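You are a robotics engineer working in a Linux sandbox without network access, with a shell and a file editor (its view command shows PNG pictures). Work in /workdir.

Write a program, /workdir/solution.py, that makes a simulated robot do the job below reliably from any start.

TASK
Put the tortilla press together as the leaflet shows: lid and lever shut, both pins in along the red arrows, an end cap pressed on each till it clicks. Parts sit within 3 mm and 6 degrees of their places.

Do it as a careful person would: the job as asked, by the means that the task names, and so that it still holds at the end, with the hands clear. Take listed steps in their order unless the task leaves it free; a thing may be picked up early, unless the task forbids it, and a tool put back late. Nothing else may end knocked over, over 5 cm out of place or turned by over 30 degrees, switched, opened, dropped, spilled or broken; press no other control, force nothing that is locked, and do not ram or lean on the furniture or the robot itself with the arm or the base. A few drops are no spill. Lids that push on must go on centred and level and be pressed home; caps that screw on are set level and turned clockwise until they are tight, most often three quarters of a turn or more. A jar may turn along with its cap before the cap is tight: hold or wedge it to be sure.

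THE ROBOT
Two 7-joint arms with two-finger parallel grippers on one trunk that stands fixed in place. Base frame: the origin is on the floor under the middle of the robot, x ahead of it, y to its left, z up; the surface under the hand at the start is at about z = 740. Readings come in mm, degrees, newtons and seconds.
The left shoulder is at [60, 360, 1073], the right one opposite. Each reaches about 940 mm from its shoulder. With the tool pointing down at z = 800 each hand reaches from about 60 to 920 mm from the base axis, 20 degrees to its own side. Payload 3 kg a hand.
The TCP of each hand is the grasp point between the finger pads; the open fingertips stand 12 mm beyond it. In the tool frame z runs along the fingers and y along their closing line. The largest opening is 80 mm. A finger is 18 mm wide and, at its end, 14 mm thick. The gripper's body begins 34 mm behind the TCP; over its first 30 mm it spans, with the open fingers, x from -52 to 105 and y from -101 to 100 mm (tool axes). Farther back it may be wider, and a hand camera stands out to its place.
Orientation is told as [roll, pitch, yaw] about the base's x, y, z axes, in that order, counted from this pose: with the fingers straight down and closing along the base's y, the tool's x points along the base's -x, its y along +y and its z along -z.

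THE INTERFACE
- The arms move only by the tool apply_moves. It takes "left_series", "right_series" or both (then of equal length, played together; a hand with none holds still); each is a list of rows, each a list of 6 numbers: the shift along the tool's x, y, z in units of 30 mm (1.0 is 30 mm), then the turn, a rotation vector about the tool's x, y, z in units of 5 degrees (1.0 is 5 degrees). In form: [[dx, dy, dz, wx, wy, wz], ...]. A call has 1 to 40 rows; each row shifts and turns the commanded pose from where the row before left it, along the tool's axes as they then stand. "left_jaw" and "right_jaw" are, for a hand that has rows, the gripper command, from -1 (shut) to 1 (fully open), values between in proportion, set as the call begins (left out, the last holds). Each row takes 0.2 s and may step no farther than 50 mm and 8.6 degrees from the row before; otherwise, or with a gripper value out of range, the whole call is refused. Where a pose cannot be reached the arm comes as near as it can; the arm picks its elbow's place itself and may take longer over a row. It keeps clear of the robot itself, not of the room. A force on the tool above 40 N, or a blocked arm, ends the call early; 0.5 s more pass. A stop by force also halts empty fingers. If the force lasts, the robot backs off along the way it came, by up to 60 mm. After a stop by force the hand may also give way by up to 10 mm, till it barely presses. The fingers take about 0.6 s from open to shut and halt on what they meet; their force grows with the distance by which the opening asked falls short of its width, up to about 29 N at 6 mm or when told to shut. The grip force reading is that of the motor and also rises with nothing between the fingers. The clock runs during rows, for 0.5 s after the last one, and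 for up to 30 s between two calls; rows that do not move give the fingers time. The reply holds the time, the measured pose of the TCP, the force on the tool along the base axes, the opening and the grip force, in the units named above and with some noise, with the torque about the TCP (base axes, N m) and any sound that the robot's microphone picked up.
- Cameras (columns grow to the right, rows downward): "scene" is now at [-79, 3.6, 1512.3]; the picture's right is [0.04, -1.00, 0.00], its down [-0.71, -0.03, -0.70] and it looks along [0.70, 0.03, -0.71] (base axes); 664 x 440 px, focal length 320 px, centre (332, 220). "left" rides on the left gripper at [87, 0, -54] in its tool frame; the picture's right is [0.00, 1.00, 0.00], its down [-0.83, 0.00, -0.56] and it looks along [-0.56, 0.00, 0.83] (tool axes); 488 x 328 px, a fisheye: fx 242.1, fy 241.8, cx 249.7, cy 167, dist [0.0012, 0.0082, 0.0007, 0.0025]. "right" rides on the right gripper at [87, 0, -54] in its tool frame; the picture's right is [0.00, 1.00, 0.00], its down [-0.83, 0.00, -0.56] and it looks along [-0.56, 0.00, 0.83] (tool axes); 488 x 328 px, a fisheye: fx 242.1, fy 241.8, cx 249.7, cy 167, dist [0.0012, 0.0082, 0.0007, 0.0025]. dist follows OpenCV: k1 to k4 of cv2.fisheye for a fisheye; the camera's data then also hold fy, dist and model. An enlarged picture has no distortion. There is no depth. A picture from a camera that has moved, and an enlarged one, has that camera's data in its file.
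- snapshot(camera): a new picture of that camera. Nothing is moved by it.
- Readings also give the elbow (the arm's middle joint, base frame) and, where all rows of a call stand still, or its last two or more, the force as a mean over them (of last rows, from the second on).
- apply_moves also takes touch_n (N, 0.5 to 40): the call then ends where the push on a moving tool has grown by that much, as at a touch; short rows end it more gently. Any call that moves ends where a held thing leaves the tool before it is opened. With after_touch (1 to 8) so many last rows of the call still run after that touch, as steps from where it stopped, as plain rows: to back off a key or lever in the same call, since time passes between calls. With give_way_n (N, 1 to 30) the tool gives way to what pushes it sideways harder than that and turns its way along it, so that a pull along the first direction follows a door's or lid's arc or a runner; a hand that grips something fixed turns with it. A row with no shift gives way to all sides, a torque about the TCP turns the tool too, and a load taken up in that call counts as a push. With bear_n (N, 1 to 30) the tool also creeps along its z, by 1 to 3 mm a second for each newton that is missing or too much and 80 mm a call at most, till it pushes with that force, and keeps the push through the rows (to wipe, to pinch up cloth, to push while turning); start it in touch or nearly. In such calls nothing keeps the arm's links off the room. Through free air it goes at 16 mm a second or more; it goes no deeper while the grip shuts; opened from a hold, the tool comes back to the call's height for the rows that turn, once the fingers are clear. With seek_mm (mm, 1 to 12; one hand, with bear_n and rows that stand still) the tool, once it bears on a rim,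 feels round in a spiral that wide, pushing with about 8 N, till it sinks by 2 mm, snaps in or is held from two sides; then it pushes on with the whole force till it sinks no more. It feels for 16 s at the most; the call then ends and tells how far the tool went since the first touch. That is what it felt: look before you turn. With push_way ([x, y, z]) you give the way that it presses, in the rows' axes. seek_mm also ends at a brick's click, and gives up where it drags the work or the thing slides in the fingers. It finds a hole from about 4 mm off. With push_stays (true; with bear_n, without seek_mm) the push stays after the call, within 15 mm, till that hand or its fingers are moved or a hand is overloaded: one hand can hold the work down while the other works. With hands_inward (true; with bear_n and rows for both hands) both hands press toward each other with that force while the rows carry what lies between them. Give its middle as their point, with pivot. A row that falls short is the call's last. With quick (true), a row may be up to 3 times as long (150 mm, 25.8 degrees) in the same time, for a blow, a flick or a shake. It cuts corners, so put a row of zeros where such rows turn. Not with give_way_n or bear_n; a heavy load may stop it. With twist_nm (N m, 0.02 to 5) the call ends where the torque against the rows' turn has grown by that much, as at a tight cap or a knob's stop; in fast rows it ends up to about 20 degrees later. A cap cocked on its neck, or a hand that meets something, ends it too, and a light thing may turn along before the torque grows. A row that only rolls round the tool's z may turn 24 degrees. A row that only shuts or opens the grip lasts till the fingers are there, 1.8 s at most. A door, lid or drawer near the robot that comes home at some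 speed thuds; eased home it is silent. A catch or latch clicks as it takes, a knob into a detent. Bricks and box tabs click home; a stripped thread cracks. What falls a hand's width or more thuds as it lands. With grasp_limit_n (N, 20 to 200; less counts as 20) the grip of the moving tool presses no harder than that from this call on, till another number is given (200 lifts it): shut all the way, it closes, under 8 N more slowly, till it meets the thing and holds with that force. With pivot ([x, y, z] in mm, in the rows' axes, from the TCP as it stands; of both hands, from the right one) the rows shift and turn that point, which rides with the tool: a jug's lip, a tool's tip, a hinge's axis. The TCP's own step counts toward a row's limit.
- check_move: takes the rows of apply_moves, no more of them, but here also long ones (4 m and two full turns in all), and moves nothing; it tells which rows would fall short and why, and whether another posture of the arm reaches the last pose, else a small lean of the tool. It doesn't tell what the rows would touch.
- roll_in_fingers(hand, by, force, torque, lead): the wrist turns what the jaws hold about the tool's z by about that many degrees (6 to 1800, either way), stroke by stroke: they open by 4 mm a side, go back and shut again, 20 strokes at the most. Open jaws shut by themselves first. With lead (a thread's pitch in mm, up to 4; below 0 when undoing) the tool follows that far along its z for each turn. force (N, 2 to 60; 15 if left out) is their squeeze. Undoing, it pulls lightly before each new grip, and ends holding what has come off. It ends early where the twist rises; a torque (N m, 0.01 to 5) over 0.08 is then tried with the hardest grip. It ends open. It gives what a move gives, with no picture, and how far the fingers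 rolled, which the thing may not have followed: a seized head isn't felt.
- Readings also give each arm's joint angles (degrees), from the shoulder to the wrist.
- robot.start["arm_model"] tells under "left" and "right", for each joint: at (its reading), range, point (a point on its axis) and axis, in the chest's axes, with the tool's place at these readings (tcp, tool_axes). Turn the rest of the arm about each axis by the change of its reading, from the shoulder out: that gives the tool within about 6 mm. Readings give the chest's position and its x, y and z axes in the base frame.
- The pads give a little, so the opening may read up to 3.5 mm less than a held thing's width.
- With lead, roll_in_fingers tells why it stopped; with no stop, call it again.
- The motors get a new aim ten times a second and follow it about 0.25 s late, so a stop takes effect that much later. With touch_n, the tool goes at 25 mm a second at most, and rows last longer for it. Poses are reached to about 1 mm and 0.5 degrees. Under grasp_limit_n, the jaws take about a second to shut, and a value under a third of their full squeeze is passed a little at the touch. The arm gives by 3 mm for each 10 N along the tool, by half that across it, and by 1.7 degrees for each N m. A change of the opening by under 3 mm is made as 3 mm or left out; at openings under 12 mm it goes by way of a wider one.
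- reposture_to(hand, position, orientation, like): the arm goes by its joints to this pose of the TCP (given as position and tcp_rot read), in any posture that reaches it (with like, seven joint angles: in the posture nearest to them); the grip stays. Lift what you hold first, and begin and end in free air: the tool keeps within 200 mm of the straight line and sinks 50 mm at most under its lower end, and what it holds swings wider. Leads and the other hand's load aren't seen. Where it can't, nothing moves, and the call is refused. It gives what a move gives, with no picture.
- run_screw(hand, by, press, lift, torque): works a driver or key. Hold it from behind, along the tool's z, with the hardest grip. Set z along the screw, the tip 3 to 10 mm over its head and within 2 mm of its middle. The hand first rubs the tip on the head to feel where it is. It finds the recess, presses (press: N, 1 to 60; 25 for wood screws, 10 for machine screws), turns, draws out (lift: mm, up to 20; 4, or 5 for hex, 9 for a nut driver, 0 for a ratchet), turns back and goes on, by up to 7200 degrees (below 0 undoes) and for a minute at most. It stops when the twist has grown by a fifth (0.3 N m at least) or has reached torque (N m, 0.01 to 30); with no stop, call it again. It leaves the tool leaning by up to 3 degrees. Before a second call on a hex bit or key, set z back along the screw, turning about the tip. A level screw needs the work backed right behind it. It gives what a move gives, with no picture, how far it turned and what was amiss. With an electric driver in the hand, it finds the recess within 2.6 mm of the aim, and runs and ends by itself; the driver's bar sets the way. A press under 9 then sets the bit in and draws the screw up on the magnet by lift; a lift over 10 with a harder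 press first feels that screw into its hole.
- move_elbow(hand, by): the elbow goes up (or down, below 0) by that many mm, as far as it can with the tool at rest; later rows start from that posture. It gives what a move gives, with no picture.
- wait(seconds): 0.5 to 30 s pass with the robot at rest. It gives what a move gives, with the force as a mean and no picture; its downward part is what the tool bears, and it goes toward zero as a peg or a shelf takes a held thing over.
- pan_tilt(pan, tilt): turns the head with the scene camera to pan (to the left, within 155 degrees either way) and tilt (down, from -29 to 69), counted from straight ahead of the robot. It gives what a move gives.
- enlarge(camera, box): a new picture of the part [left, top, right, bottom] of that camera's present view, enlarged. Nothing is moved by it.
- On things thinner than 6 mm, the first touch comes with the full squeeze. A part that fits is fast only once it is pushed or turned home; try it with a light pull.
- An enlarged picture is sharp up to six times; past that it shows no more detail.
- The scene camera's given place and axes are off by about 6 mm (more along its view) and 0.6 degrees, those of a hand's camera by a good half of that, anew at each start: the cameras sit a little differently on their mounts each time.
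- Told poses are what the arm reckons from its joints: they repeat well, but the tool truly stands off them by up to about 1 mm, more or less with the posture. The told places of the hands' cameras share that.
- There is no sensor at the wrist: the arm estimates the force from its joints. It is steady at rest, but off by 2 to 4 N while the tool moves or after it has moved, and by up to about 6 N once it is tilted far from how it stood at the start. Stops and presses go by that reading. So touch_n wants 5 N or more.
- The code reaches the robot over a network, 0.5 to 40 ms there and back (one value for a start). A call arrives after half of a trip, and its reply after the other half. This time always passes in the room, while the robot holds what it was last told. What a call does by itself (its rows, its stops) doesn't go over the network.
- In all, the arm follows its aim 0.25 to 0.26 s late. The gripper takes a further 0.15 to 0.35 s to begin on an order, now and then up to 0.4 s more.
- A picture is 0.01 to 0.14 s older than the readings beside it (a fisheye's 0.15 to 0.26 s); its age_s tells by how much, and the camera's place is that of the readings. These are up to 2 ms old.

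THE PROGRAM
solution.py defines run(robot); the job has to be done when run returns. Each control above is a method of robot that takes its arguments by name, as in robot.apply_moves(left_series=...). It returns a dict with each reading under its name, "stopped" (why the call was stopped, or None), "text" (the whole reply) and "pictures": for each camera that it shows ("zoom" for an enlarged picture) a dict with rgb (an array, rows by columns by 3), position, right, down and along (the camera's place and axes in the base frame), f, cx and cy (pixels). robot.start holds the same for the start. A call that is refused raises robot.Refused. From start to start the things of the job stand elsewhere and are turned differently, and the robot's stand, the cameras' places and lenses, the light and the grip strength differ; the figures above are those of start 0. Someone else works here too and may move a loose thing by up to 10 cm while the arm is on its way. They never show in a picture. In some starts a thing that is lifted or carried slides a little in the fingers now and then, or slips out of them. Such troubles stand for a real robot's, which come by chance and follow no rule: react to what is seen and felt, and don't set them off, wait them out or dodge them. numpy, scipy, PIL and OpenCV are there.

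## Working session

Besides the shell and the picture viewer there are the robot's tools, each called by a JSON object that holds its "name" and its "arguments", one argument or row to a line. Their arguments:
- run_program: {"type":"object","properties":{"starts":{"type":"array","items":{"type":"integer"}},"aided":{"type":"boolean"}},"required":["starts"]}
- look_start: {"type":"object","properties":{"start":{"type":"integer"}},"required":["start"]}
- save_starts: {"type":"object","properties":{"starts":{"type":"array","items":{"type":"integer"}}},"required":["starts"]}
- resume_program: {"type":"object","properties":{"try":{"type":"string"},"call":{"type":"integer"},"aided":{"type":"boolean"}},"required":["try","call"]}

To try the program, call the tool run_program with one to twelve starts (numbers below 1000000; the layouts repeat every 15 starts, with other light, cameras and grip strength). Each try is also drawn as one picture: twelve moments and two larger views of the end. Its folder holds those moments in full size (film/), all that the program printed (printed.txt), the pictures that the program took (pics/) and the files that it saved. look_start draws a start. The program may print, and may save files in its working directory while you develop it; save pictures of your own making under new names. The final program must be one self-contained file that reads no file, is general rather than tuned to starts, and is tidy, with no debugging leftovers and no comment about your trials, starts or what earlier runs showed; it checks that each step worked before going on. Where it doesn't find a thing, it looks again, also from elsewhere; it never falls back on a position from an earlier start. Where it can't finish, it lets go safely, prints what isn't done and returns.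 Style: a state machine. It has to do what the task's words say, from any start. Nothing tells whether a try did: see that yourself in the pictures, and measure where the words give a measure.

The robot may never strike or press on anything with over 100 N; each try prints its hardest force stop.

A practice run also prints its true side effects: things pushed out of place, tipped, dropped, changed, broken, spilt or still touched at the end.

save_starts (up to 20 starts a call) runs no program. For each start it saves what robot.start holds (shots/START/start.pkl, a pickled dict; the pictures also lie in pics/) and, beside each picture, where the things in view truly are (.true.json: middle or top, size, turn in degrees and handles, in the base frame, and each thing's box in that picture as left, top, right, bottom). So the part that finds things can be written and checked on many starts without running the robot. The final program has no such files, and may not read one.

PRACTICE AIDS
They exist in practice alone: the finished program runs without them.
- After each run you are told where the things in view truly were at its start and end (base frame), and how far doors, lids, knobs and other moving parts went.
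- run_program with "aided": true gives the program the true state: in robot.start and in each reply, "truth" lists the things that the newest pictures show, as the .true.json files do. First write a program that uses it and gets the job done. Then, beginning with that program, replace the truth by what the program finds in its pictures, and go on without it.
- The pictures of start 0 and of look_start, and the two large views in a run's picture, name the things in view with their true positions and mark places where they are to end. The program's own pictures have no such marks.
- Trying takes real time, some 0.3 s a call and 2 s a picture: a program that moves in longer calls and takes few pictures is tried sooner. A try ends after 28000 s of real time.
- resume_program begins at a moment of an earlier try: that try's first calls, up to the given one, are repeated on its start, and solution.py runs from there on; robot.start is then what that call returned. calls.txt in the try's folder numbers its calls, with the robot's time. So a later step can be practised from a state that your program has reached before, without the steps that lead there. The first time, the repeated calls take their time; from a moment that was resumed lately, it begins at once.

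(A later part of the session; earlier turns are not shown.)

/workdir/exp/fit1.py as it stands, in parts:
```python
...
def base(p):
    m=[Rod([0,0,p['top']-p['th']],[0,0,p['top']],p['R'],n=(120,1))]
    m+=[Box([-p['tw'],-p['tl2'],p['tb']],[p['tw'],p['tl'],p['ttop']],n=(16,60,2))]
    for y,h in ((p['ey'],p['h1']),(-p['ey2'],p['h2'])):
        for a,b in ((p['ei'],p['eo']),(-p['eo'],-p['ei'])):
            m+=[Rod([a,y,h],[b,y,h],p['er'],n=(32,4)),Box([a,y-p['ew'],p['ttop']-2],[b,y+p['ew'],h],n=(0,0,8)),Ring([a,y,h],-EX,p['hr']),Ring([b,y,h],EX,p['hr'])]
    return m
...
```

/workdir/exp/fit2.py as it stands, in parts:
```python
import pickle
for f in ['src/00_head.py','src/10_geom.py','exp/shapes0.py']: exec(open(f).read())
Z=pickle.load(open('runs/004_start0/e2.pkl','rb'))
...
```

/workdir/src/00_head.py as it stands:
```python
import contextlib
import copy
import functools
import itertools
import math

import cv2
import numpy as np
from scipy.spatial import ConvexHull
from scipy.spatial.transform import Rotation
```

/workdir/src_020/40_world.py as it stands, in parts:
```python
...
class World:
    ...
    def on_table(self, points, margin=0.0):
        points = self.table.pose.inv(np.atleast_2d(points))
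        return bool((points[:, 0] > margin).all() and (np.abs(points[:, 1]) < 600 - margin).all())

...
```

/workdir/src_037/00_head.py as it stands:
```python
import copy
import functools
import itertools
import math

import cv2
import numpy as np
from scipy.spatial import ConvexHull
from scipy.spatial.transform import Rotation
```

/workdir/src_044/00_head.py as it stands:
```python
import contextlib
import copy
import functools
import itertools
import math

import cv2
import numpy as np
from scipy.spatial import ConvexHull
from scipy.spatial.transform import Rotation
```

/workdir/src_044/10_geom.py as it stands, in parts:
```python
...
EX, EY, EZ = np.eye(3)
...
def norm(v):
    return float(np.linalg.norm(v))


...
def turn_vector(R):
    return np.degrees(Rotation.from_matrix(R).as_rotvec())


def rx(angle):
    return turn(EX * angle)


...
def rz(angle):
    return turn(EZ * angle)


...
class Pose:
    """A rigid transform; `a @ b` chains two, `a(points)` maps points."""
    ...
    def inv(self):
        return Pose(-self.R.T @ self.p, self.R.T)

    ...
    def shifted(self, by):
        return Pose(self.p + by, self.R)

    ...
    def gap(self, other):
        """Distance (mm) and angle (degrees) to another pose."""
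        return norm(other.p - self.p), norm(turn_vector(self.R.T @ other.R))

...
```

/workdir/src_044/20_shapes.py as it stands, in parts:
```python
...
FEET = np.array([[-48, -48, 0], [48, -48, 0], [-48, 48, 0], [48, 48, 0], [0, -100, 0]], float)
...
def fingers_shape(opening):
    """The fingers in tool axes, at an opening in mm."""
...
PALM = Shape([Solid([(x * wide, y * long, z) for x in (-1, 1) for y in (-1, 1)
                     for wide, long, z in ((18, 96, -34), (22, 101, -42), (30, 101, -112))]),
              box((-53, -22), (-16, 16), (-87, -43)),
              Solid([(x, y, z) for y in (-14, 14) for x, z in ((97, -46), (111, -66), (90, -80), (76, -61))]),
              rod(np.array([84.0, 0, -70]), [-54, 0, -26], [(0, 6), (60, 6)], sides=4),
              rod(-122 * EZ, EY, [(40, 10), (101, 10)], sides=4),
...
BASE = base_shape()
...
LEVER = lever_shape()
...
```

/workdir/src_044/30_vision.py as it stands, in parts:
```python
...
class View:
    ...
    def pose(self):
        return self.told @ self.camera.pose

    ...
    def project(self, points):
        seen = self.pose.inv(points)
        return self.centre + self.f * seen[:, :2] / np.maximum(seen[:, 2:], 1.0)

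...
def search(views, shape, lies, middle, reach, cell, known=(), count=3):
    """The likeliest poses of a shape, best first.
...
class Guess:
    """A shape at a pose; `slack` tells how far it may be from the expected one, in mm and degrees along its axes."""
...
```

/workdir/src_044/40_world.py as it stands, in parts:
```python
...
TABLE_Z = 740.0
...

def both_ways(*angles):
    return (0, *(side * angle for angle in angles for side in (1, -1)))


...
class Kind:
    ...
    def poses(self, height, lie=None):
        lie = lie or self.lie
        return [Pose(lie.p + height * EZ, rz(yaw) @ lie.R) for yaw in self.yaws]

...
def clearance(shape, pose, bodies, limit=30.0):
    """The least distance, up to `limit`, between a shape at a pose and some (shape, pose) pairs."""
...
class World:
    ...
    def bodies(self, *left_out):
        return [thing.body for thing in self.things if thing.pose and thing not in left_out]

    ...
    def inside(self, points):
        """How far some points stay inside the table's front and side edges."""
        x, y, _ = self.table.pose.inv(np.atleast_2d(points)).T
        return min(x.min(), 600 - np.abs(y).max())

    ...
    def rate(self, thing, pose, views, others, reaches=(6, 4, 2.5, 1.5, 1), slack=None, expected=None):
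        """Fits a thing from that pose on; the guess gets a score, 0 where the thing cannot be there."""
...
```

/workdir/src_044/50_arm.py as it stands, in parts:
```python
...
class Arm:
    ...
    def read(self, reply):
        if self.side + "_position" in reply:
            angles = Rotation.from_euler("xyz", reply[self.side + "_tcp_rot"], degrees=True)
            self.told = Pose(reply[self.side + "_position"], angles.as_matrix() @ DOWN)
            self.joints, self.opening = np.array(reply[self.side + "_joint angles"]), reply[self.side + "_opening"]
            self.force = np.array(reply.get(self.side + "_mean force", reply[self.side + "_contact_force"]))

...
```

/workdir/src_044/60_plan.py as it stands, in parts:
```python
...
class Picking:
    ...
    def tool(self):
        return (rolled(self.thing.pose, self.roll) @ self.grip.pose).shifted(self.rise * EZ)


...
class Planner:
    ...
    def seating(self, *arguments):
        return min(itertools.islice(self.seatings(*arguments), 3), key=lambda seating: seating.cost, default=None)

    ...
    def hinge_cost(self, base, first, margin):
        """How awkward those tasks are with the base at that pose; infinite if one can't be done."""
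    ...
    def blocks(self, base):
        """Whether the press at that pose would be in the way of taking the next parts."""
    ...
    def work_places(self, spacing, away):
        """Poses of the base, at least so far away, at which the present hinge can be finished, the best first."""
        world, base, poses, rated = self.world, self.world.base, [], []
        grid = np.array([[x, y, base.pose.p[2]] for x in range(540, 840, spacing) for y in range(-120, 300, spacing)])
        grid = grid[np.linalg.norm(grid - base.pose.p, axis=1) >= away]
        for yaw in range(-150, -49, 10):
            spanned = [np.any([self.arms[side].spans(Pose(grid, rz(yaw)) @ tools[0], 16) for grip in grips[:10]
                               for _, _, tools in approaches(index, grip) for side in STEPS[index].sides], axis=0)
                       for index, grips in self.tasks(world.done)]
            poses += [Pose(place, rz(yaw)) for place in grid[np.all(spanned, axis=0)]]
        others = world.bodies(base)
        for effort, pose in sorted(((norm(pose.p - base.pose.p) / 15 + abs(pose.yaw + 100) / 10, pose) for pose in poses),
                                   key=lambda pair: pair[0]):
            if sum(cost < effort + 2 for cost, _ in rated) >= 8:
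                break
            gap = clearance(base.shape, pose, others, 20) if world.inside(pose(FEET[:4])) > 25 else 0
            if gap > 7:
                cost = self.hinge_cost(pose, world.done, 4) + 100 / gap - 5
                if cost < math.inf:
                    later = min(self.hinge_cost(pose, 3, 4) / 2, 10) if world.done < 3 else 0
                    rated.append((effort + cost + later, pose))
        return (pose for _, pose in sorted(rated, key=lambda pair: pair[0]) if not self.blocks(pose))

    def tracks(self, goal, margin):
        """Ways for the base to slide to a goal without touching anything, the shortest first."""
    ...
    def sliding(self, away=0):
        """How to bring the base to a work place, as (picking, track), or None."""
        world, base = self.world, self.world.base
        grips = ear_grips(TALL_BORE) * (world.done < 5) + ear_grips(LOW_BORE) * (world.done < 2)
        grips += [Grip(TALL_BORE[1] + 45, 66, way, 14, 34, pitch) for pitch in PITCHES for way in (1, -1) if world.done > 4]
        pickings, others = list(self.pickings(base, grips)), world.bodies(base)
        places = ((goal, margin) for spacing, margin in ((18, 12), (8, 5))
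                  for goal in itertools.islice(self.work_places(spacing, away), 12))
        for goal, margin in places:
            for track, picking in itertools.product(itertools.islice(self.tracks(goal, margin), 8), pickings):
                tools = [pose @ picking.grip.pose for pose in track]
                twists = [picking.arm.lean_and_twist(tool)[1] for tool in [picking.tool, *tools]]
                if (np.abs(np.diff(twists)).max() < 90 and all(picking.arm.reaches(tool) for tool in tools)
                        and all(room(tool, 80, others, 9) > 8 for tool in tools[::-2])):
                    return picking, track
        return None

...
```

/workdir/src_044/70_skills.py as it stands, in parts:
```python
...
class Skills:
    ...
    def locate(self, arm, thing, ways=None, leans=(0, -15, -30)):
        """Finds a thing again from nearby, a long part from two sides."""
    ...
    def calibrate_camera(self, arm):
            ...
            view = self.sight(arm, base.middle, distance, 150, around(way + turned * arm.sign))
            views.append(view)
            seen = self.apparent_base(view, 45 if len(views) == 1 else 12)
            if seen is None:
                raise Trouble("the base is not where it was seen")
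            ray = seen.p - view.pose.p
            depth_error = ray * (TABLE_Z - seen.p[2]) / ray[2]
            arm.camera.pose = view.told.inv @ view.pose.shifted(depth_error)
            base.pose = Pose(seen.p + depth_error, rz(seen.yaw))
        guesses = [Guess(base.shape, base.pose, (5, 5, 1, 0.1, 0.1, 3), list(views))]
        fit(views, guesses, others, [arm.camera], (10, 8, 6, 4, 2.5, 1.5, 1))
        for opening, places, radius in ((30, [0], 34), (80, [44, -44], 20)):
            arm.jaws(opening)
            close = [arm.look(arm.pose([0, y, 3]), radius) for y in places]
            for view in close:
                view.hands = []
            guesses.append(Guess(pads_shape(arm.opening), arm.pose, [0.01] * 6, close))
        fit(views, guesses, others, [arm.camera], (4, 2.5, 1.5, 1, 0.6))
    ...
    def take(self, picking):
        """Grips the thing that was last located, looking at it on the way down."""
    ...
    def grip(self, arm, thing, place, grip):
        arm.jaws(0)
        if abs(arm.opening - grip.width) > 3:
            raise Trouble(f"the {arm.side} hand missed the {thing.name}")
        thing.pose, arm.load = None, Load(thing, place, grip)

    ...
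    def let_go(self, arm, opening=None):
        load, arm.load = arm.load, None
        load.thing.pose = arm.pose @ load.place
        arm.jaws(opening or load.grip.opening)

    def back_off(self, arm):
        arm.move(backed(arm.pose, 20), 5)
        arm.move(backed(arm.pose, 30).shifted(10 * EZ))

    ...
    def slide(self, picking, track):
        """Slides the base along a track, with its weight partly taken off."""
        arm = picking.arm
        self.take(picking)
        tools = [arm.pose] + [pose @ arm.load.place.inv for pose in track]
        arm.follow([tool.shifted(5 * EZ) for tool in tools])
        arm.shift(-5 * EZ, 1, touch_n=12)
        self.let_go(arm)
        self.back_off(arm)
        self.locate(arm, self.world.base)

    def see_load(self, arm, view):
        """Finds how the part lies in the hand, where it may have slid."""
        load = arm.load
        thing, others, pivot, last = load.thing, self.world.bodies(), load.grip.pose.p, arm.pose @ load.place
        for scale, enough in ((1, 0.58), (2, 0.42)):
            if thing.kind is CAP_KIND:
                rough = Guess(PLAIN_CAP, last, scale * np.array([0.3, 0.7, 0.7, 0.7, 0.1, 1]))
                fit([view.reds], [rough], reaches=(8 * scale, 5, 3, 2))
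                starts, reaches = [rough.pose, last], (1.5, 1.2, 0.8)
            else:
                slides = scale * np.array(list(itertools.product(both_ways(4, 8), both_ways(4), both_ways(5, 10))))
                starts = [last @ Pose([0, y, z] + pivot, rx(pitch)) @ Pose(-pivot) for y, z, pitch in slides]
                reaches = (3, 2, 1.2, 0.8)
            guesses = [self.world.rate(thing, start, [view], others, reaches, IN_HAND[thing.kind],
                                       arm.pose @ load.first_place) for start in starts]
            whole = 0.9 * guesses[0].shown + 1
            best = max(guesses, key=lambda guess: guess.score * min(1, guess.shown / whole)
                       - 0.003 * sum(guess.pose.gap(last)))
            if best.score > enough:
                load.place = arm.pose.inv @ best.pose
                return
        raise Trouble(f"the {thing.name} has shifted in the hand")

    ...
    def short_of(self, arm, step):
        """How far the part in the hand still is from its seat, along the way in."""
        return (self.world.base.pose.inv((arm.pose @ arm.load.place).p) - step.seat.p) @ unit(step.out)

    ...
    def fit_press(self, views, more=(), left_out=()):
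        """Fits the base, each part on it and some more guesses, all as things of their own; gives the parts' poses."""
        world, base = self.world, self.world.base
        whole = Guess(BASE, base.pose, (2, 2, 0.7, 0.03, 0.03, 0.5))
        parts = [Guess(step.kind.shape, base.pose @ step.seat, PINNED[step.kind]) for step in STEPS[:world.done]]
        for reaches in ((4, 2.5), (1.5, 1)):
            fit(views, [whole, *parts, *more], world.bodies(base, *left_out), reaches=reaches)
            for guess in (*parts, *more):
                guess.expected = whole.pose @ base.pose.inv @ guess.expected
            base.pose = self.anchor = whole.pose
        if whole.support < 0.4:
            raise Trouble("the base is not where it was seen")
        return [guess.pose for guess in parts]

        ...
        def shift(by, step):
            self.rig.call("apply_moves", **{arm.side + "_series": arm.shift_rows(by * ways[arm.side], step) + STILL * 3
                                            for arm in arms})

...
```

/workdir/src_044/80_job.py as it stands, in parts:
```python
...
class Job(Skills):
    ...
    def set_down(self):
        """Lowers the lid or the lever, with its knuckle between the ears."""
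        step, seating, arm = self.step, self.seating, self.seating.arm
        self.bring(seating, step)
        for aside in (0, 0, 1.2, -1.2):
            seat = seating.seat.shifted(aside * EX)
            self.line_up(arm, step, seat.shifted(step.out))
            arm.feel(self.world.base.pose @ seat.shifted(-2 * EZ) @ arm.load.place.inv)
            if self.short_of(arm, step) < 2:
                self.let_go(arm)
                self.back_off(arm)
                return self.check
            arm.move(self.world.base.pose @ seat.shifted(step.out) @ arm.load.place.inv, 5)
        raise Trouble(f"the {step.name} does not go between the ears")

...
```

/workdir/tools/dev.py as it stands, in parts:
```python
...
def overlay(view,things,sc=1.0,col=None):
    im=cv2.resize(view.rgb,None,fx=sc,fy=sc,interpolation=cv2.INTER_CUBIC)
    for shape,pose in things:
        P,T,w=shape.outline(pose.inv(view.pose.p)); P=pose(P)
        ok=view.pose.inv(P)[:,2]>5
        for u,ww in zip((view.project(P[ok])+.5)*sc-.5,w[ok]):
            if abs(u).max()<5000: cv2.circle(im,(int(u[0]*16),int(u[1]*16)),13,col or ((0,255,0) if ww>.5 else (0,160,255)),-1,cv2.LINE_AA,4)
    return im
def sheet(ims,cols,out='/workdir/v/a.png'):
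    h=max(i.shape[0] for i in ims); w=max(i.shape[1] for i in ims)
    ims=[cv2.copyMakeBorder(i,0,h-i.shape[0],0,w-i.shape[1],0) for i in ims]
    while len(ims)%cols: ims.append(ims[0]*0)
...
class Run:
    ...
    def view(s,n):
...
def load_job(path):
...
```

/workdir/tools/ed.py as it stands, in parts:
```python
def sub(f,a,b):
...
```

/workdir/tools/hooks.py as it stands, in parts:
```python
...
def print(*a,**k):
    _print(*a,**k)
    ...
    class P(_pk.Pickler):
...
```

View /workdir/v/a.png

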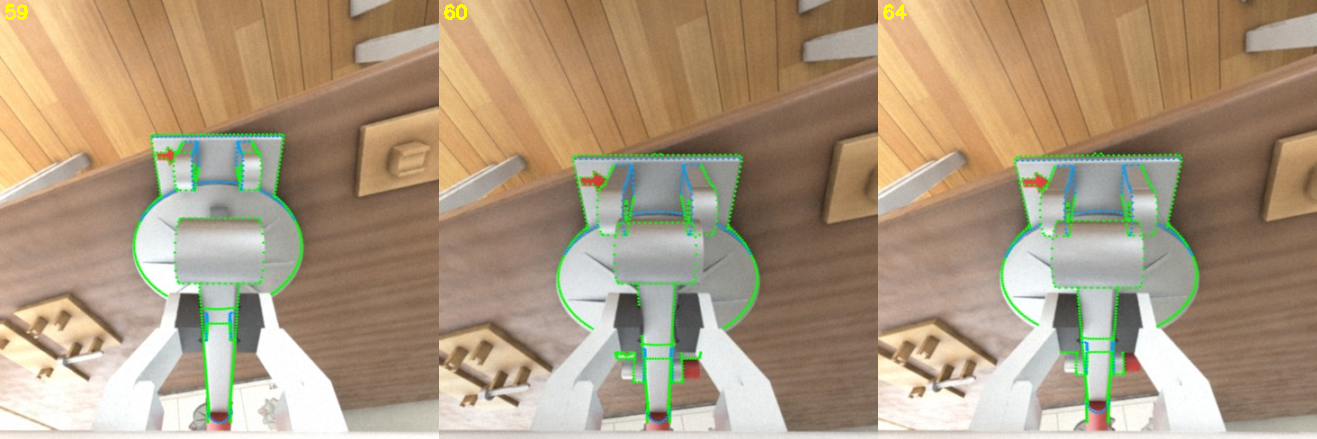

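```bash
cd /workdir && ls runs | cut -c1-3 | sort -u | tr '\n' ' '; ls runs/037_*/ | head -20; cat > exp/t61.py <<'EOF'
# replay of see_load for lever/lid; dumps all candidate fits for offline choice of the criterion
import sys,re,glob,pickle,os
sys.path.insert(0,'tools'); exec(open('tools/dev.py').read())
out=[]
for d in sorted(sum((glob.glob('runs/%s_start*'%r) for r in sys.argv[2:]),[])):
    name=d[5:]
    if not os.path.exists(d+'/views.pkl'): continue
    R=Run(name); L=open(d+'/log.txt').read().split('\n'); job=None
    for i,l in enumerate(L):
        m=re.search(r' ([A-Z_]+) done (\d) call (\d+)',l)
        if m:
            job=None
            if m[1]=='SET_DOWN' and m[2]=='3':
                try: job=load_job('%s/states/%s_set_down.pkl'%(name,m[3]))
                except Exception as e: print(name,e); continue
                arm=job.seating.arm; load=arm.load
        m=re.search(r'fit v\[(\d+)\] LEVER (\d\.\d+)$',l)
        if m and job and 'load' in L[i+1]:
            n=int(m[1]); view=R.view(n); tool=Pose(*R.V[n]['hands'][0])
            view.hands=[(PALM,tool),(fingers_shape(round(arm.opening)),tool)]
            g=re.search(r'load \((.*)\|(.*)\) lever truth-est \[(.*)\]',L[i+1])
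            if not g: continue
            p=[float(x) for x in g[1].split(',')]; a=[float(x) for x in g[2].split(',')]
            place=load.grip.pose.inv@Pose(p,Rotation.from_euler('xyz',a,degrees=True).as_matrix())
            truth=(tool@place)(LEVER.middle)+np.array([float(x) for x in g[3].split()])
            last=tool@load.place; pivot=load.grip.pose.p
            slides=np.array(list(itertools.product(both_ways(4, 8), both_ways(4), both_ways(5, 10))))
            starts=[last @ Pose([0, y, z] + pivot, rx(pitch)) @ Pose(-pivot) for y, z, pitch in slides]
            res={}
            for tag,slack in (('a',(0.5,6,4,5,1,0.5)),('b',(0.1,6,4,5,0.5,0.15))):
                gs=[job.world.rate(load.thing,s,[view],job.world.bodies(),(3,2,1.2,0.8),slack,tool@load.first_place) for s in starts]
                res[tag]=[(x.score,x.shown,*x.pose.gap(last),*x.pose.inv(truth)-LEVER.middle,*(load.grip.pose@tool.inv@x.pose).p,*turn_vector((load.grip.pose@tool.inv@x.pose).R)) for x in gs]
            out.append((name,n,res)); load.place=place
    print(name,len(out),flush=True)
    pickle.dump(out,open(sys.argv[1],'wb'))
EOF
(OMP_NUM_THREADS=1 timeout 560 python3 exp/t61.py exp/t61a.pkl 044 037 > exp/t61a.out 2>&1 &  OMP_NUM_THREADS=1 timeout 560 python3 exp/t61.py exp/t61b.pkl 041 043 > exp/t61b.out 2>&1; wait); tail -3 exp/t61a.out exp/t61b.out
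```

```text
024 026 029 031 037 038 039 040 041 042 043 044 runs/037_start100/:
calls.txt
film
film.png
log.txt
pics
printed.txt
solution.py
states
views
views.pkl

runs/037_start101/:
calls.txt
film
film.png
log.txt
pics
printed.txt
solution.pytail: option used in invalid context -- 3
```

```bash
cd /workdir && tail -n 3 exp/t61a.out; tail -n 3 exp/t61b.out; cat > exp/t62.py <<'EOF'
import pickle,numpy as np
D=pickle.load(open('exp/t61a.pkl','rb'))+pickle.load(open('exp/t61b.pkl','rb'))
print(len(D))
for tag in 'ab':
  for pen in (0.003,0.006,0.01):
    for px in (0,0.05):
        E=[];S=[]
        for name,n,res in D:
            r=np.array(res[tag]); whole=0.9*r[0,1]+1
            k=np.argmax(r[:,0]*np.minimum(1,r[:,1]/whole)-pen*(r[:,2]+r[:,3])-px*abs(r[:,7]))
            E.append(r[k,4:7]); S.append(r[k,0])
        E=np.array(E); bad=[(D[i][0][:3]+'_'+D[i][0][9:],D[i][1]) for i in np.flatnonzero(abs(E[:,1])>3)]
        print(tag,pen,px,'mean',E.mean(0).round(2),'sd',E.std(0).round(2),'score',np.mean(S).round(3),np.min(S).round(2),len(bad),bad[:8])
r=np.array([np.array(res['a'])[0] for _,_,res in D]); print(np.percentile(r[:,7:],[1,5,25,50,75,95,99],axis=0).round(2))
EOF
python3 exp/t62.py
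```

```text
044_start135 85
044_start136 88
044_start137 92
043_start123 55
043_start124 57
043_start125 62
154
a 0.003 0 mean [-0.16 -0.39  0.11] sd [0.93 1.72 2.32] score 0.752 0.67 13 [('037_96', 54), ('037_96', 55), ('037_96', 56), ('037_96', 57), ('044_126', 58), ('044_126', 61), ('044_126', 62), ('044_132', 60)]
a 0.003 0.05 mean [-0.15 -0.12  0.04] sd [0.92 1.35 2.35] score 0.751 0.65 3 [('037_96', 56), ('037_96', 57), ('044_132', 61)]
a 0.006 0 mean [-0.15 -0.36  0.09] sd [0.93 1.66 2.21] score 0.751 0.67 11 [('037_96', 55), ('037_96', 56), ('037_96', 57), ('044_126', 60), ('044_126', 62), ('044_132', 61), ('044_132', 62), ('044_132', 63)]
a 0.006 0.05 mean [-0.15 -0.22  0.06] sd [0.92 1.54 2.27] score 0.751 0.65 7 [('037_96', 55), ('037_96', 56), ('037_96', 57), ('044_132', 61), ('044_132', 62), ('044_132', 63), ('044_132', 64)]
a 0.01 0 mean [-0.13 -0.38  0.04] sd [0.94 1.7  2.19] score 0.749 0.63 12 [('037_96', 55), ('037_96', 56), ('037_96', 57), ('044_126', 60), ('044_126', 62), ('044_132', 61), ('044_132', 62), ('044_132', 63)]
a 0.01 0.05 mean [-0.13 -0.31  0.03] sd [0.94 1.61 2.22] score 0.749 0.63 9 [('037_96', 55), ('037_96', 56), ('037_96', 57), ('044_126', 60), ('044_126', 62), ('044_132', 61), ('044_132', 62), ('044_132', 63)]
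b 0.003 0 mean [-0.17 -0.46  0.31] sd [0.93 1.65 2.36] score 0.744 0.65 8 [('037_100', 55), ('037_96', 56), ('037_96', 57), ('044_126', 62), ('044_132', 60), ('044_132', 61), ('044_132', 62), ('044_132', 63)]
b 0.003 0.05 mean [-0.17 -0.36  0.22] sd [0.93 1.54 2.33] score 0.743 0.65 6 [('037_100', 55), ('037_96', 56), ('037_96', 57), ('044_126', 62), ('044_132', 61), ('044_132', 62)]
b 0.006 0 mean [-0.16 -0.47  0.22] sd [0.94 1.64 2.29] score 0.742 0.65 9 [('037_100', 55), ('037_96', 55), ('037_96', 56), ('037_96', 57), ('044_126', 60), ('044_126', 62), ('044_132', 61), ('044_132', 62)]
b 0.006 0.05 mean [-0.17 -0.42  0.15] sd [0.94 1.64 2.28] score 0.742 0.65 9 [('037_100', 55), ('037_96', 55), ('037_96', 56), ('037_96', 57), ('044_126', 60), ('044_126', 62), ('044_132', 61), ('044_132', 62)]
b 0.01 0 mean [-0.15 -0.44  0.22] sd [0.94 1.61 2.35] score 0.74 0.61 10 [('037_96', 55), ('037_96', 56), ('037_96', 57), ('044_126', 60), ('044_126', 62), ('044_132', 61), ('044_132', 62), ('044_132', 63)]
b 0.01 0.05 mean [-0.15 -0.41  0.16] sd [0.94 1.58 2.29] score 0.74 0.61 9 [('037_96', 55), ('037_96', 56), ('037_96', 57), ('044_126', 60), ('044_126', 62), ('044_132', 61), ('044_132', 62), ('044_132', 63)]
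[[ -0.39  -1.26  -3.29 -11.68  -0.81  -0.56]
 [ -0.26  -1.07  -2.24  -6.02  -0.64  -0.39]
 [ -0.1   -0.28  -0.24  -2.9   -0.36  -0.05]
 [  0.03   0.22   0.45  -1.3   -0.09   0.06]
 [  0.18   0.65   1.57  -0.2    0.2    0.16]
 [  0.45   1.47   4.11   0.77   0.56   0.44]
 [  0.93   4.56   9.16   1.47   0.8    0.59]]
```

```bash
cd /workdir && sed -i 's/for pen in (0.003,0.006,0.01)/for pen in (0.001,0.002,0.003)/; s/for px in (0,0.05)/for px in (0.05,0.1,0.2)/; s/for tag in .ab./for tag in "a"/' exp/t62.py && python3 exp/t62.py | head -10; cat > exp/t63.py <<'EOF'
import pickle,numpy as np
np.set_printoptions(suppress=True,linewidth=200)
D=pickle.load(open('exp/t61a.pkl','rb'))+pickle.load(open('exp/t61b.pkl','rb'))
for name,n,res in D:
    if (name[9:],n) in (('96',54),('96',56),('126',58),('132',60),('132',61)):
        r=np.array(res['a']); r=r[np.argsort(-r[:,0])]; seen=[]
        print(name,n)
        for x in r:
            if not any(np.abs(x[7:10]-s).max()<0.7 for s in seen):
                seen.append(x[7:10]); print('  ',x.round(2))
                if len(seen)>4: break
EOF
python3 exp/t63.py
```

```text
154
a 0.001 0.05 mean [-0.15 -0.08  0.15] sd [0.92 1.29 2.6 ] score 0.751 0.65 1 [('037_96', 56)]
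a 0.001 0.1 mean [-0.15 -0.09  0.09] sd [0.92 1.12 2.39] score 0.75 0.65 1 [('037_96', 56)]
a 0.001 0.2 mean [-0.13 -0.08  0.29] sd [0.93 1.11 2.64] score 0.748 0.65 1 [('037_96', 56)]
a 0.002 0.05 mean [-0.15 -0.12  0.06] sd [0.93 1.35 2.37] score 0.751 0.65 3 [('037_96', 56), ('037_96', 57), ('044_132', 61)]
a 0.002 0.1 mean [-0.15 -0.1   0.09] sd [0.92 1.25 2.37] score 0.75 0.65 2 [('037_96', 56), ('037_96', 57)]
a 0.002 0.2 mean [-0.14 -0.09  0.11] sd [0.93 1.15 2.47] score 0.748 0.65 2 [('037_96', 56), ('037_96', 57)]
a 0.003 0.05 mean [-0.15 -0.12  0.04] sd [0.92 1.35 2.35] score 0.751 0.65 3 [('037_96', 56), ('037_96', 57), ('044_132', 61)]
a 0.003 0.1 mean [-0.15 -0.1   0.08] sd [0.92 1.26 2.32] score 0.75 0.65 2 [('037_96', 56), ('037_96', 57)]
a 0.003 0.2 mean [-0.14 -0.11  0.16] sd [0.93 1.25 2.44] score 0.748 0.65 2 [('037_96', 56), ('037_96', 57)]
037_start96 54
   [  0.76 371.2    3.27   1.25  -0.45  -3.87   0.62   0.75   2.15  -2.51   1.25   0.71   0.36]
   [  0.75 399.2    1.51   0.28  -0.26  -1.41  -0.89  -0.04  -0.52   1.25  -0.08   0.2   -0.04]
   [  0.74 417.2    0.97   0.95  -0.36  -2.45   1.77   0.65   0.48  -0.82  -0.43   0.9    0.36]
   [  0.74 397.2    2.31   0.41  -0.28  -0.57  -1.14  -0.04  -1.37   1.73  -0.21   0.08  -0.06]
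   [  0.73 385.2    6.04   2.66  -0.43  -3.45   1.3    0.55   2.05  -5.81   2.79   0.47   0.24]
037_start96 56
   [  0.73 367.2   12.4    6.92  -0.1   -1.59  -3.16  -0.17  -0.16  10.13  -7.5   -0.19  -0.16]
   [  0.7  353.2    9.29   5.67  -0.53  -4.21  -2.62   0.74   2.22   7.18  -6.27   0.22   0.12]
   [  0.69 399.2    7.14   4.13  -0.26 -10.14  -0.27   0.21   7.8    1.76  -4.73   0.15  -0.03]
   [  0.69 415.2    4.62   4.27  -0.26  -7.03   0.44   0.2    4.64   1.53  -4.87   0.08  -0.04]
   [  0.68 411.2    4.57   4.28  -0.25  -5.67  -0.09   0.19   3.34   2.2   -4.88   0.2   -0.04]
044_start126 58
   [  0.72 379.2    3.85   1.23  -1.18  -3.05   0.34   0.71   2.93  -4.21   1.26   0.28   0.24]
   [  0.72 381.2    3.65   1.49  -1.17  -1.77   0.25   0.65   1.69  -4.63   1.55   0.16   0.2 ]
   [  0.71 397.2    1.17   0.7   -0.98  -0.6   -0.68  -0.01   0.23  -0.1   -0.54   0.3   -0.07]
   [  0.69 395.2    1.16   0.42  -1.06  -2.03  -0.72   0.08   1.7   -0.79  -0.11  -0.32  -0.09]
   [  0.66 411.2    5.34   0.29  -1.14  -6.03   0.38   0.54   5.76  -2.61   0.31   0.15   0.17]
044_start132 60
   [  0.77 353.2    5.65   1.18  -1.21  -5.57   0.73   1.     4.91  -3.48   0.87   0.02   0.49]
   [  0.74 347.2    0.48   0.24  -0.91  -1.26  -1.33   0.04   0.43   0.56  -0.3   -0.51   0.06]
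   [  0.73 371.2    6.02   2.1   -1.24  -3.47   0.87   0.91   2.99  -5.32   1.86  -0.05   0.41]
   [  0.72 346.     2.05   0.21  -0.95  -3.44  -0.88   0.03   2.64  -0.42   0.    -0.34   0.04]
   [  0.72 365.6   13.64   3.52  -1.27 -11.59   1.77   0.72  11.45  -8.18   3.3    0.02   0.31]
044_start132 61
   [  0.77 351.2    0.06   0.19  -1.25  -5.96   0.75   1.     4.94  -3.46   0.76   0.13   0.5 ]
   [  0.76 351.2    1.23   2.42  -1.24  -5.59   3.55   1.03   4.2   -2.48  -1.51  -0.13   0.5 ]
   [  0.74 373.2    2.44   0.88  -1.29  -4.3    1.05   0.88   3.46  -5.47   1.77   0.09   0.4 ]
   [  0.73 353.2    1.84   0.28  -1.24  -4.13   0.4    0.91   3.1   -3.15   0.77   0.25   0.46]
   [  0.73 379.2    6.7    5.81  -1.29  -1.86   6.07   0.21  -0.05   0.94  -4.88  -0.27  -0.04]
```

```bash
cd /workdir && python3 - <<'EOF'
import sys; sys.path.insert(0,'tools')
from ed import sub
sub('src/70_skills.py','''            best = max(guesses, key=lambda guess: guess.score * min(1, guess.shown / whole)
                       - 0.003 * sum(guess.pose.gap(last)))
''','''            best = max(guesses, key=lambda guess: guess.score * min(1, guess.shown / whole)
                       - 0.003 * sum(guess.pose.gap(last)) - 0.1 * abs(arm.pose.inv(guess.pose.p)[1]))
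''')
sub('src/70_skills.py','''        """Finds how the part lies in the hand, where it may have slid."""''','''        """Finds how the part lies in the hand, where it may have slid but stays midway between the fingers."""''')
sub('src/70_skills.py','''        whole = Guess(BASE, base.pose, (2, 2, 0.7, 0.03, 0.03, 0.5))
''','''        whole = Guess(BASE, base.pose, (2, 2, 0.7, 0.03, 0.03, 0.5), expected=on_table(base.pose))
''')
sub('src/70_skills.py','''        arm.shift(-5 * EZ, 1, touch_n=12)
        self.let_go(arm)
        self.back_off(arm)
        self.locate(arm, self.world.base)
''','''        arm.shift(-5 * EZ, 1, touch_n=12)
        self.let_go(arm)
        self.back_off(arm)
        base.pose = on_table(base.pose)
        self.locate(arm, base)
''')
sub('src/70_skills.py','''        arm = picking.arm
        self.take(picking)
        tools =''','''        arm, base = picking.arm, self.world.base
        self.take(picking)
        tools =''')
sub('src/70_skills.py','''            base.pose = Pose(seen.p + depth_error, rz(seen.yaw))
''','''            base.pose = on_table(seen.shifted(depth_error))
''')
sub('src/40_world.py','''def both_ways(*angles):''','''def on_table(pose):
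    return Pose([*pose.p[:2], TABLE_Z], rz(pose.yaw))


def both_ways(*angles):''')
sub('src/80_job.py','if self.short_of(arm, step) < 2:','if self.short_of(arm, step) < 5:')
EOF
grep -n "^ *[0-9]* [A-Z_]* done\|>>\|  press" runs/044_start134/log.txt | cut -c1-170 | head -30
cat > exp/t64.py <<'EOF'
import sys; sys.path.insert(0,'tools'); exec(open('tools/dev.py').read())
for p in sys.argv[1:]:
    j=load_job(p); w=j.world; P=j.planner; t=time.time()
    print(p,w.table.pose,[(x.name,x.pose) for x in w.things])
    print('cost',P.hinge_cost(w.base.pose,w.done,2))
    for sp,m in ((18,12),(8,5)):
        pl=list(itertools.islice(P.work_places(sp,0),12)); print(sp,len(pl),round(time.time()-t))
        for g in pl: print('   ',g,round(P.hinge_cost(g,w.done,4),1),len(list(itertools.islice(P.tracks(g,m),8))))
    s=P.sliding(); print(s and (s[0].arm.side,s[0].tool,s[1][-1]))
EOF
OMP_NUM_THREADS=1 python3 exp/t64.py 044_start134/states/59_move_base.pkl 044_start134/states/71_move_base.pkl
```

```text
1:    0 SURVEY done 0 call 0 MB 88
3:   34 CALIBRATE done 0 call 11 MB 221
43:   79 SURVEY done 0 call 47 MB 221
44:  107 CALIBRATE done 0 call 56 MB 222
45:  107 RESUME done 0 call 56 MB 222
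51:  114   press (777.6, 220.0, 739.9 | -0.0, 0.0, -67.0) truth-est [ 0.3 -0.6  0.1]
52:  114 PLAN done 0 call 59 MB 222
53:  114 MOVE_BASE done 0 call 59 MB 222
54:  134 PLAN done 0 call 59 MB 222
55:  134 MOVE_BASE done 0 call 59 MB 222
56:  150 >> Setback: there is no place for the base where the hands can work.
57:  150 RECOVER done 0 call 59 MB 222
58:  150 SURVEY done 0 call 59 MB 222
59:  176 CALIBRATE done 0 call 68 MB 232
60:  176 RESUME done 0 call 68 MB 232
66:  182   press (777.6, 219.6, 739.8 | -0.0, 0.0, -67.0) truth-est [ 0.3 -0.2  0.2]
67:  182 PLAN done 0 call 71 MB 232
68:  182 MOVE_BASE done 0 call 71 MB 232
73:  208   press (777.8, 219.9, 740.1 | -0.0, 0.0, -67.0) truth-est [ 0.1 -0.5 -0.1]
77:  216 >> Setback: the base is not where it was seen.
78:  216 RECOVER done 0 call 81 MB 232
81:  219 SURVEY done 0 call 83 MB 232
83:  232 CALIBRATE done 0 call 93 MB 240
84:  232 RESUME done 0 call 93 MB 240
90:  237   press (845.2, 236.3, 739.8 | 0.0, 0.0, -67.1) truth-est [-0.3 -0.9  0.2]
91:  237 PLAN done 0 call 96 MB 240
92:  237 MOVE_BASE done 0 call 96 MB 240
97:  260   press (845.4, 236.3, 740.2 | 0.0, 0.0, -67.1) truth-est [-0.4 -0.9 -0.2]
101:  266   press (845.1, 236.0, 740.1 | 0.0, 0.0, -67.1) truth-est [-0.2 -0.6 -0.1]
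111:  295   press (665.7, 150.5, 740.0 | -0.1, 0.0, -90.0) truth-est [ 0.2 -0.5 -0. ]
044_start134/states/59_move_base.pkl (509.4, 175.0, 740.0 | -0.0, -0.0, 0.4) [('base', (777.6, 220.0, 739.9 | -0.0, 0.0, -67.0)), ('leaflet', (1079.6, 248.4, 740.0 | -0.0, 0.0, 0.4)), ('lid', (788.0, 533.2, 739.1 | -0.0, 0.4, 163.5)), ('lever', (683.2, -150.5, 754.4 | 0.6, 0.5, -151.5)), ('lever rest', (805.9, -176.5, 740.0 | 0.0, -0.0, 110.2)), ('pin rest', (748.0, 30.6, 740.0 | 0.0, -0.0, -2.0)), ('cap rest', (574.0, 278.8, 740.0 | 0.0, 0.0, 75.2)), ('pin', (789.9, 1.5, 769.9 | 1.4, -0.0, 0.4)), ('cap', (579.5, 307.9, 769.5 | 0.7, -0.0, 166.2)), ('pin', (677.5, 135.3, 776.9 | -5.1, 0.1, 18.9)), ('cap', (565.2, 250.0, 769.0 | -0.4, -0.0, 163.1))]
cost inf
18 12 2
    (612.0, -66.0, 739.9 | 0.0, 0.0, -50.0) 5.3 0
    (612.0, -66.0, 739.9 | 0.0, 0.0, -60.0) 8.0 0
    (630.0, -66.0, 739.9 | 0.0, 0.0, -80.0) 17.1 0
    (612.0, -30.0, 739.9 | 0.0, 0.0, -140.0) 26.1 0
    (594.0, -48.0, 739.9 | 0.0, 0.0, -100.0) 41.0 0
    (612.0, -48.0, 739.9 | 0.0, 0.0, -90.0) 41.2 0
    (612.0, -48.0, 739.9 | 0.0, 0.0, -100.0) 40.3 0
    (612.0, -30.0, 739.9 | 0.0, 0.0, -100.0) 42.6 0
    (594.0, -30.0, 739.9 | 0.0, 0.0, -100.0) 42.8 0
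    (612.0, -66.0, 739.9 | 0.0, 0.0, -90.0) 42.0 0
    (594.0, -48.0, 739.9 | 0.0, 0.0, -90.0) 42.4 0
    (594.0, -66.0, 739.9 | 0.0, 0.0, -90.0) 41.7 0
8 12 10
    (604.0, 8.0, 739.9 | 0.0, 0.0, -130.0) 4.6 0
    (612.0, -72.0, 739.9 | 0.0, 0.0, -50.0) 5.0 0
    (604.0, -72.0, 739.9 | 0.0, 0.0, -50.0) 5.4 0
    (604.0, -80.0, 739.9 | 0.0, 0.0, -50.0) 5.0 0
    (604.0, 56.0, 739.9 | 0.0, 0.0, -150.0) 11.7 0
    (604.0, -64.0, 739.9 | 0.0, 0.0, -50.0) 8.1 0
    (604.0, 64.0, 739.9 | 0.0, 0.0, -150.0) 12.8 0
    (604.0, 24.0, 739.9 | 0.0, 0.0, -140.0) 9.3 0
    (612.0, -64.0, 739.9 | 0.0, 0.0, -50.0) 6.1 0
    (604.0, 0.0, 739.9 | 0.0, 0.0, -130.0) 9.1 0
    (604.0, 16.0, 739.9 | 0.0, 0.0, -130.0) 10.8 0
    (604.0, 24.0, 739.9 | 0.0, 0.0, -130.0) 11.7 0
None
044_start134/states/71_move_base.pkl (509.4, 175.1, 739.9 | -0.0, -0.0, 0.3) [('base', (777.6, 219.6, 739.8 | -0.0, 0.0, -67.0)), ('leaflet', (1079.8, 248.2, 740.0 | -0.0, 0.0, 0.4)), ('lid', (788.8, 533.6, 738.5 | -0.1, 0.1, 163.4)), ('lever', (683.3, -150.5, 754.3 | 0.6, 0.2, -151.5)), ('lever rest', (805.9, -176.4, 740.0 | 0.0, -0.0, 110.2)), ('pin rest', (754.6, 30.4, 740.0 | -0.0, 0.0, -2.0)), ('cap rest', (574.0, 278.7, 740.0 | 0.0, 0.0, 75.2)), ('pin', (789.6, 1.5, 770.0 | 0.8, 0.0, -0.7)), ('cap', (580.7, 308.1, 768.9 | 0.2, -0.0, 165.2)), ('pin', (719.4, 4.1, 769.5 | 1.6, 0.0, -0.7)), ('cap', (565.2, 250.0, 769.0 | -0.3, -0.0, 162.3))]
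cost inf
18 12 2
    (612.0, 132.0, 739.8 | 0.0, 0.0, -120.0) 6.7 0
    (612.0, -12.0, 739.8 | 0.0, 0.0, -120.0) 12.9 0
    (612.0, 42.0, 739.8 | 0.0, 0.0, -150.0) 15.3 0
    (612.0, -66.0, 739.8 | 0.0, 0.0, -60.0) 6.7 0
    (612.0, 60.0, 739.8 | 0.0, 0.0, -150.0) 18.8 0
    (630.0, -66.0, 739.8 | 0.0, 0.0, -90.0) 13.3 0
    (612.0, 24.0, 739.8 | 0.0, 0.0, -150.0) 21.8 0
    (630.0, -66.0, 739.8 | 0.0, 0.0, -100.0) 21.8 0
    (612.0, -30.0, 739.8 | 0.0, 0.0, -130.0) 28.5 0
    (612.0, -30.0, 739.8 | 0.0, 0.0, -140.0) 33.2 0
    (594.0, 132.0, 739.8 | 0.0, 0.0, -100.0) 35.9 3
    (666.0, 150.0, 739.8 | 0.0, 0.0, -90.0) 50.0 8
8 12 20
    (604.0, 128.0, 739.8 | 0.0, 0.0, -130.0) 1.5 0
    (612.0, 128.0, 739.8 | 0.0, 0.0, -120.0) 4.6 0
    (604.0, 120.0, 739.8 | 0.0, 0.0, -130.0) 3.6 0
    (604.0, 8.0, 739.8 | 0.0, 0.0, -130.0) 2.6 0
    (620.0, 144.0, 739.8 | 0.0, 0.0, -90.0) 12.6 8
    (604.0, 16.0, 739.8 | 0.0, 0.0, -130.0) 5.3 0
    (604.0, 32.0, 739.8 | 0.0, 0.0, -140.0) 8.5 0
    (604.0, 64.0, 739.8 | 0.0, 0.0, -150.0) 9.3 0
    (620.0, 152.0, 739.8 | 0.0, 0.0, -90.0) 11.1 8
    (604.0, 56.0, 739.8 | 0.0, 0.0, -150.0) 9.2 0
    (604.0, 0.0, 739.8 | 0.0, 0.0, -130.0) 8.8 0
    (604.0, 24.0, 739.8 | 0.0, 0.0, -140.0) 9.0 0
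('left', (685.2, 180.4, 805.8 | -180.0, 0.0, 23.0), (594.0, 132.0, 739.8 | -0.0, 0.0, -100.0))
```

```bash
cd /workdir && python3 - <<'EOF'
import sys; sys.path.insert(0,'tools')
from ed import sub
sub('src/00_head.py','import functools\n','import functools\nimport heapq\n')
sub('src/60_plan.py','world, base, poses, rated = self.world, self.world.base, [], []','world, base, poses = self.world, self.world.base, []')
sub('src/60_plan.py','''        for effort, pose in sorted(((norm(pose.p - base.pose.p) / 15 + abs(pose.yaw + 100) / 10, pose) for pose in poses),
                                   key=lambda pair: pair[0]):
            if sum(cost < effort + 2 for cost, _ in rated) >= 8:
                break
            gap = clearance(base.shape, pose, others, 20) if world.inside(pose(FEET[:4])) > 25 else 0
            if gap > 7:
                cost = self.hinge_cost(pose, world.done, 4) + 100 / gap - 5
                if cost < math.inf:
                    later = min(self.hinge_cost(pose, 3, 4) / 2, 10) if world.done < 3 else 0
                    rated.append((effort + cost + later, pose))
        return (pose for _, pose in sorted(rated, key=lambda pair: pair[0]) if not self.blocks(pose))
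''','''        queue = sorted((norm(pose.p - base.pose.p) / 15 + abs(pose.yaw + 100) / 10, k, False) for k, pose in enumerate(poses))
        while queue:        # a place is rated when it first comes up, and given when it comes up again
            cost, k, rated = heapq.heappop(queue)
            pose = poses[k]
            if rated and not self.blocks(pose):
                yield pose
            elif not rated and world.inside(pose(FEET[:4])) > 25:
                gap = clearance(base.shape, pose, others, 20)
                cost += self.hinge_cost(pose, world.done, 4) + 100 / gap - 5 if gap > 7 else math.inf
                if cost < math.inf:
                    later = min(self.hinge_cost(pose, 3, 4) / 2, 10) if world.done < 3 else 0
                    heapq.heappush(queue, (cost + later, k, True))
''')
sub('src/60_plan.py','itertools.islice(self.work_places(spacing, away), 12))','itertools.islice(self.work_places(spacing, away), count))')
sub('src/60_plan.py','for spacing, margin in ((18, 12), (8, 5))','for spacing, margin, count in ((18, 12, 12), (8, 5, 60))')
EOF
cat > exp/t65.py <<'EOF'
import sys; sys.path.insert(0,'tools'); exec(open('tools/dev.py').read())
for p in sys.argv[1:]:
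    p=p.replace('runs/','')
    j=load_job(p); w=j.world; P=j.planner; t=time.time()
    s=P.sliding(); print(p,w.done,s and (s[0].arm.side,s[1][-1],round(P.hinge_cost(s[1][-1],w.done,4),1)),round(time.time()-t),flush=True)
EOF
OMP_NUM_THREADS=1 timeout 550 python3 exp/t65.py runs/044_start*/states/*_move_base.pkl; grep -A0 "  press" runs/044_start1*/log.txt | head -0
```

```text
044_start126/states/59_move_base.pkl 0 ('left', (720.0, 60.0, 740.0 | -0.0, 0.0, -100.0), np.float64(31.5)) 2
044_start127/states/58_move_base.pkl 0 ('left', (666.0, 60.0, 740.1 | -0.0, -0.0, -100.0), np.float64(2.9)) 2
044_start128/states/58_move_base.pkl 0 ('left', (648.0, 96.0, 740.1 | 0.0, 0.0, -100.0), 0.0) 1
044_start129/states/59_move_base.pkl 0 ('left', (630.0, 150.0, 740.2 | 0.0, 0.0, -110.0), 0.0) 3
044_start129/states/84_move_base.pkl 0 ('left', (630.0, 150.0, 740.4 | 0.0, 0.0, -110.0), 0.0) 1
044_start130/states/58_move_base.pkl 0 ('left', (666.0, 78.0, 740.0 | -0.0, -0.0, -110.0), np.float64(3.6)) 3
044_start131/states/58_move_base.pkl 0 ('left', (648.0, 114.0, 739.7 | -0.0, -0.0, -120.0), 0.0) 2
044_start132/states/331_move_base.pkl 3 ('left', (666.0, 78.0, 740.1 | 0.1, -0.2, -110.0), 0.0) 0
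044_start132/states/58_move_base.pkl 0 ('left', (666.0, 60.0, 740.0 | 0.0, -0.0, -110.0), 0.0) 1
044_start133/states/59_move_base.pkl 0 ('left', (630.0, 132.0, 739.5 | 0.0, -0.0, -120.0), 0.0) 4
044_start134/states/59_move_base.pkl 0 None 24
044_start134/states/71_move_base.pkl 0 ('left', (594.0, 132.0, 739.8 | -0.0, 0.0, -100.0), np.float64(35.9)) 10
044_start134/states/96_move_base.pkl 0 ('left', (666.0, 150.0, 739.8 | 0.0, 0.0, -90.0), np.float64(50.0)) 11
044_start135/states/59_move_base.pkl 0 ('left', (666.0, 60.0, 740.1 | -0.0, -0.0, -100.0), np.float64(0.1)) 1
044_start136/states/59_move_base.pkl 0 ('left', (666.0, 42.0, 740.0 | -0.0, 0.0, -110.0), np.float64(1.2)) 2
044_start137/states/59_move_base.pkl 0 ('left', (666.0, 114.0, 740.2 | -0.0, 0.0, -100.0), 5.0) 3
```

```bash
cd /workdir && cat exp/t60.py | head -40; cat > exp/t66.py <<'EOF'
import sys; sys.path.insert(0,'tools'); exec(open('tools/dev.py').read())
j=load_job('044_start134/states/59_move_base.pkl'); w=j.world
R=Run('044_start134')
ns=[n for n,d in enumerate(R.V) if 'TABLE' in d['last']]; print(ns)
v=R.view(ns[1])
im=overlay(v,w.bodies(),2.0)
c=(v.project(np.array([[740,60,760.]]))[0]*2).astype(int)
raw=cv2.resize(v.rgb,None,fx=2,fy=2,interpolation=cv2.INTER_CUBIC)
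sheet([x[max(0,c[1]-220):c[1]+220,c[0]-330:c[0]+330] for x in (raw,im)],2)
EOF
OMP_NUM_THREADS=1 python3 exp/t66.py
```

```text
import sys; sys.path.insert(0,'tools')
from dev import *
# re-find small parts in the calibrated overview of each run
for d in sorted(glob.glob('runs/%s_*'%sys.argv[1])):
    name=d[5:]; r=Run(name); st=sorted(glob.glob(d+'/states/*_resume.pkl'),key=lambda p:int(os.path.basename(p).split('_')[0]))[0]
    j=load_job(st[5:]); w=j.world
    ns=[i for i,x in enumerate(r.V) if 'TABLE' in x['last']]; v=r.view(ns[1]); v.hands=[]
    small=[t for t in w.things if t.kind.small]; old=[t.pose for t in small]
    for t in small: t.pose=None
    for t in small: w.find(t,[v],w.haunts(t))
    print(name,[p and round(p.p[2]) for p in old],[t.pose and round(t.pose.p[2]) for t in small],flush=True)
[1, 15, 18, 23]
```

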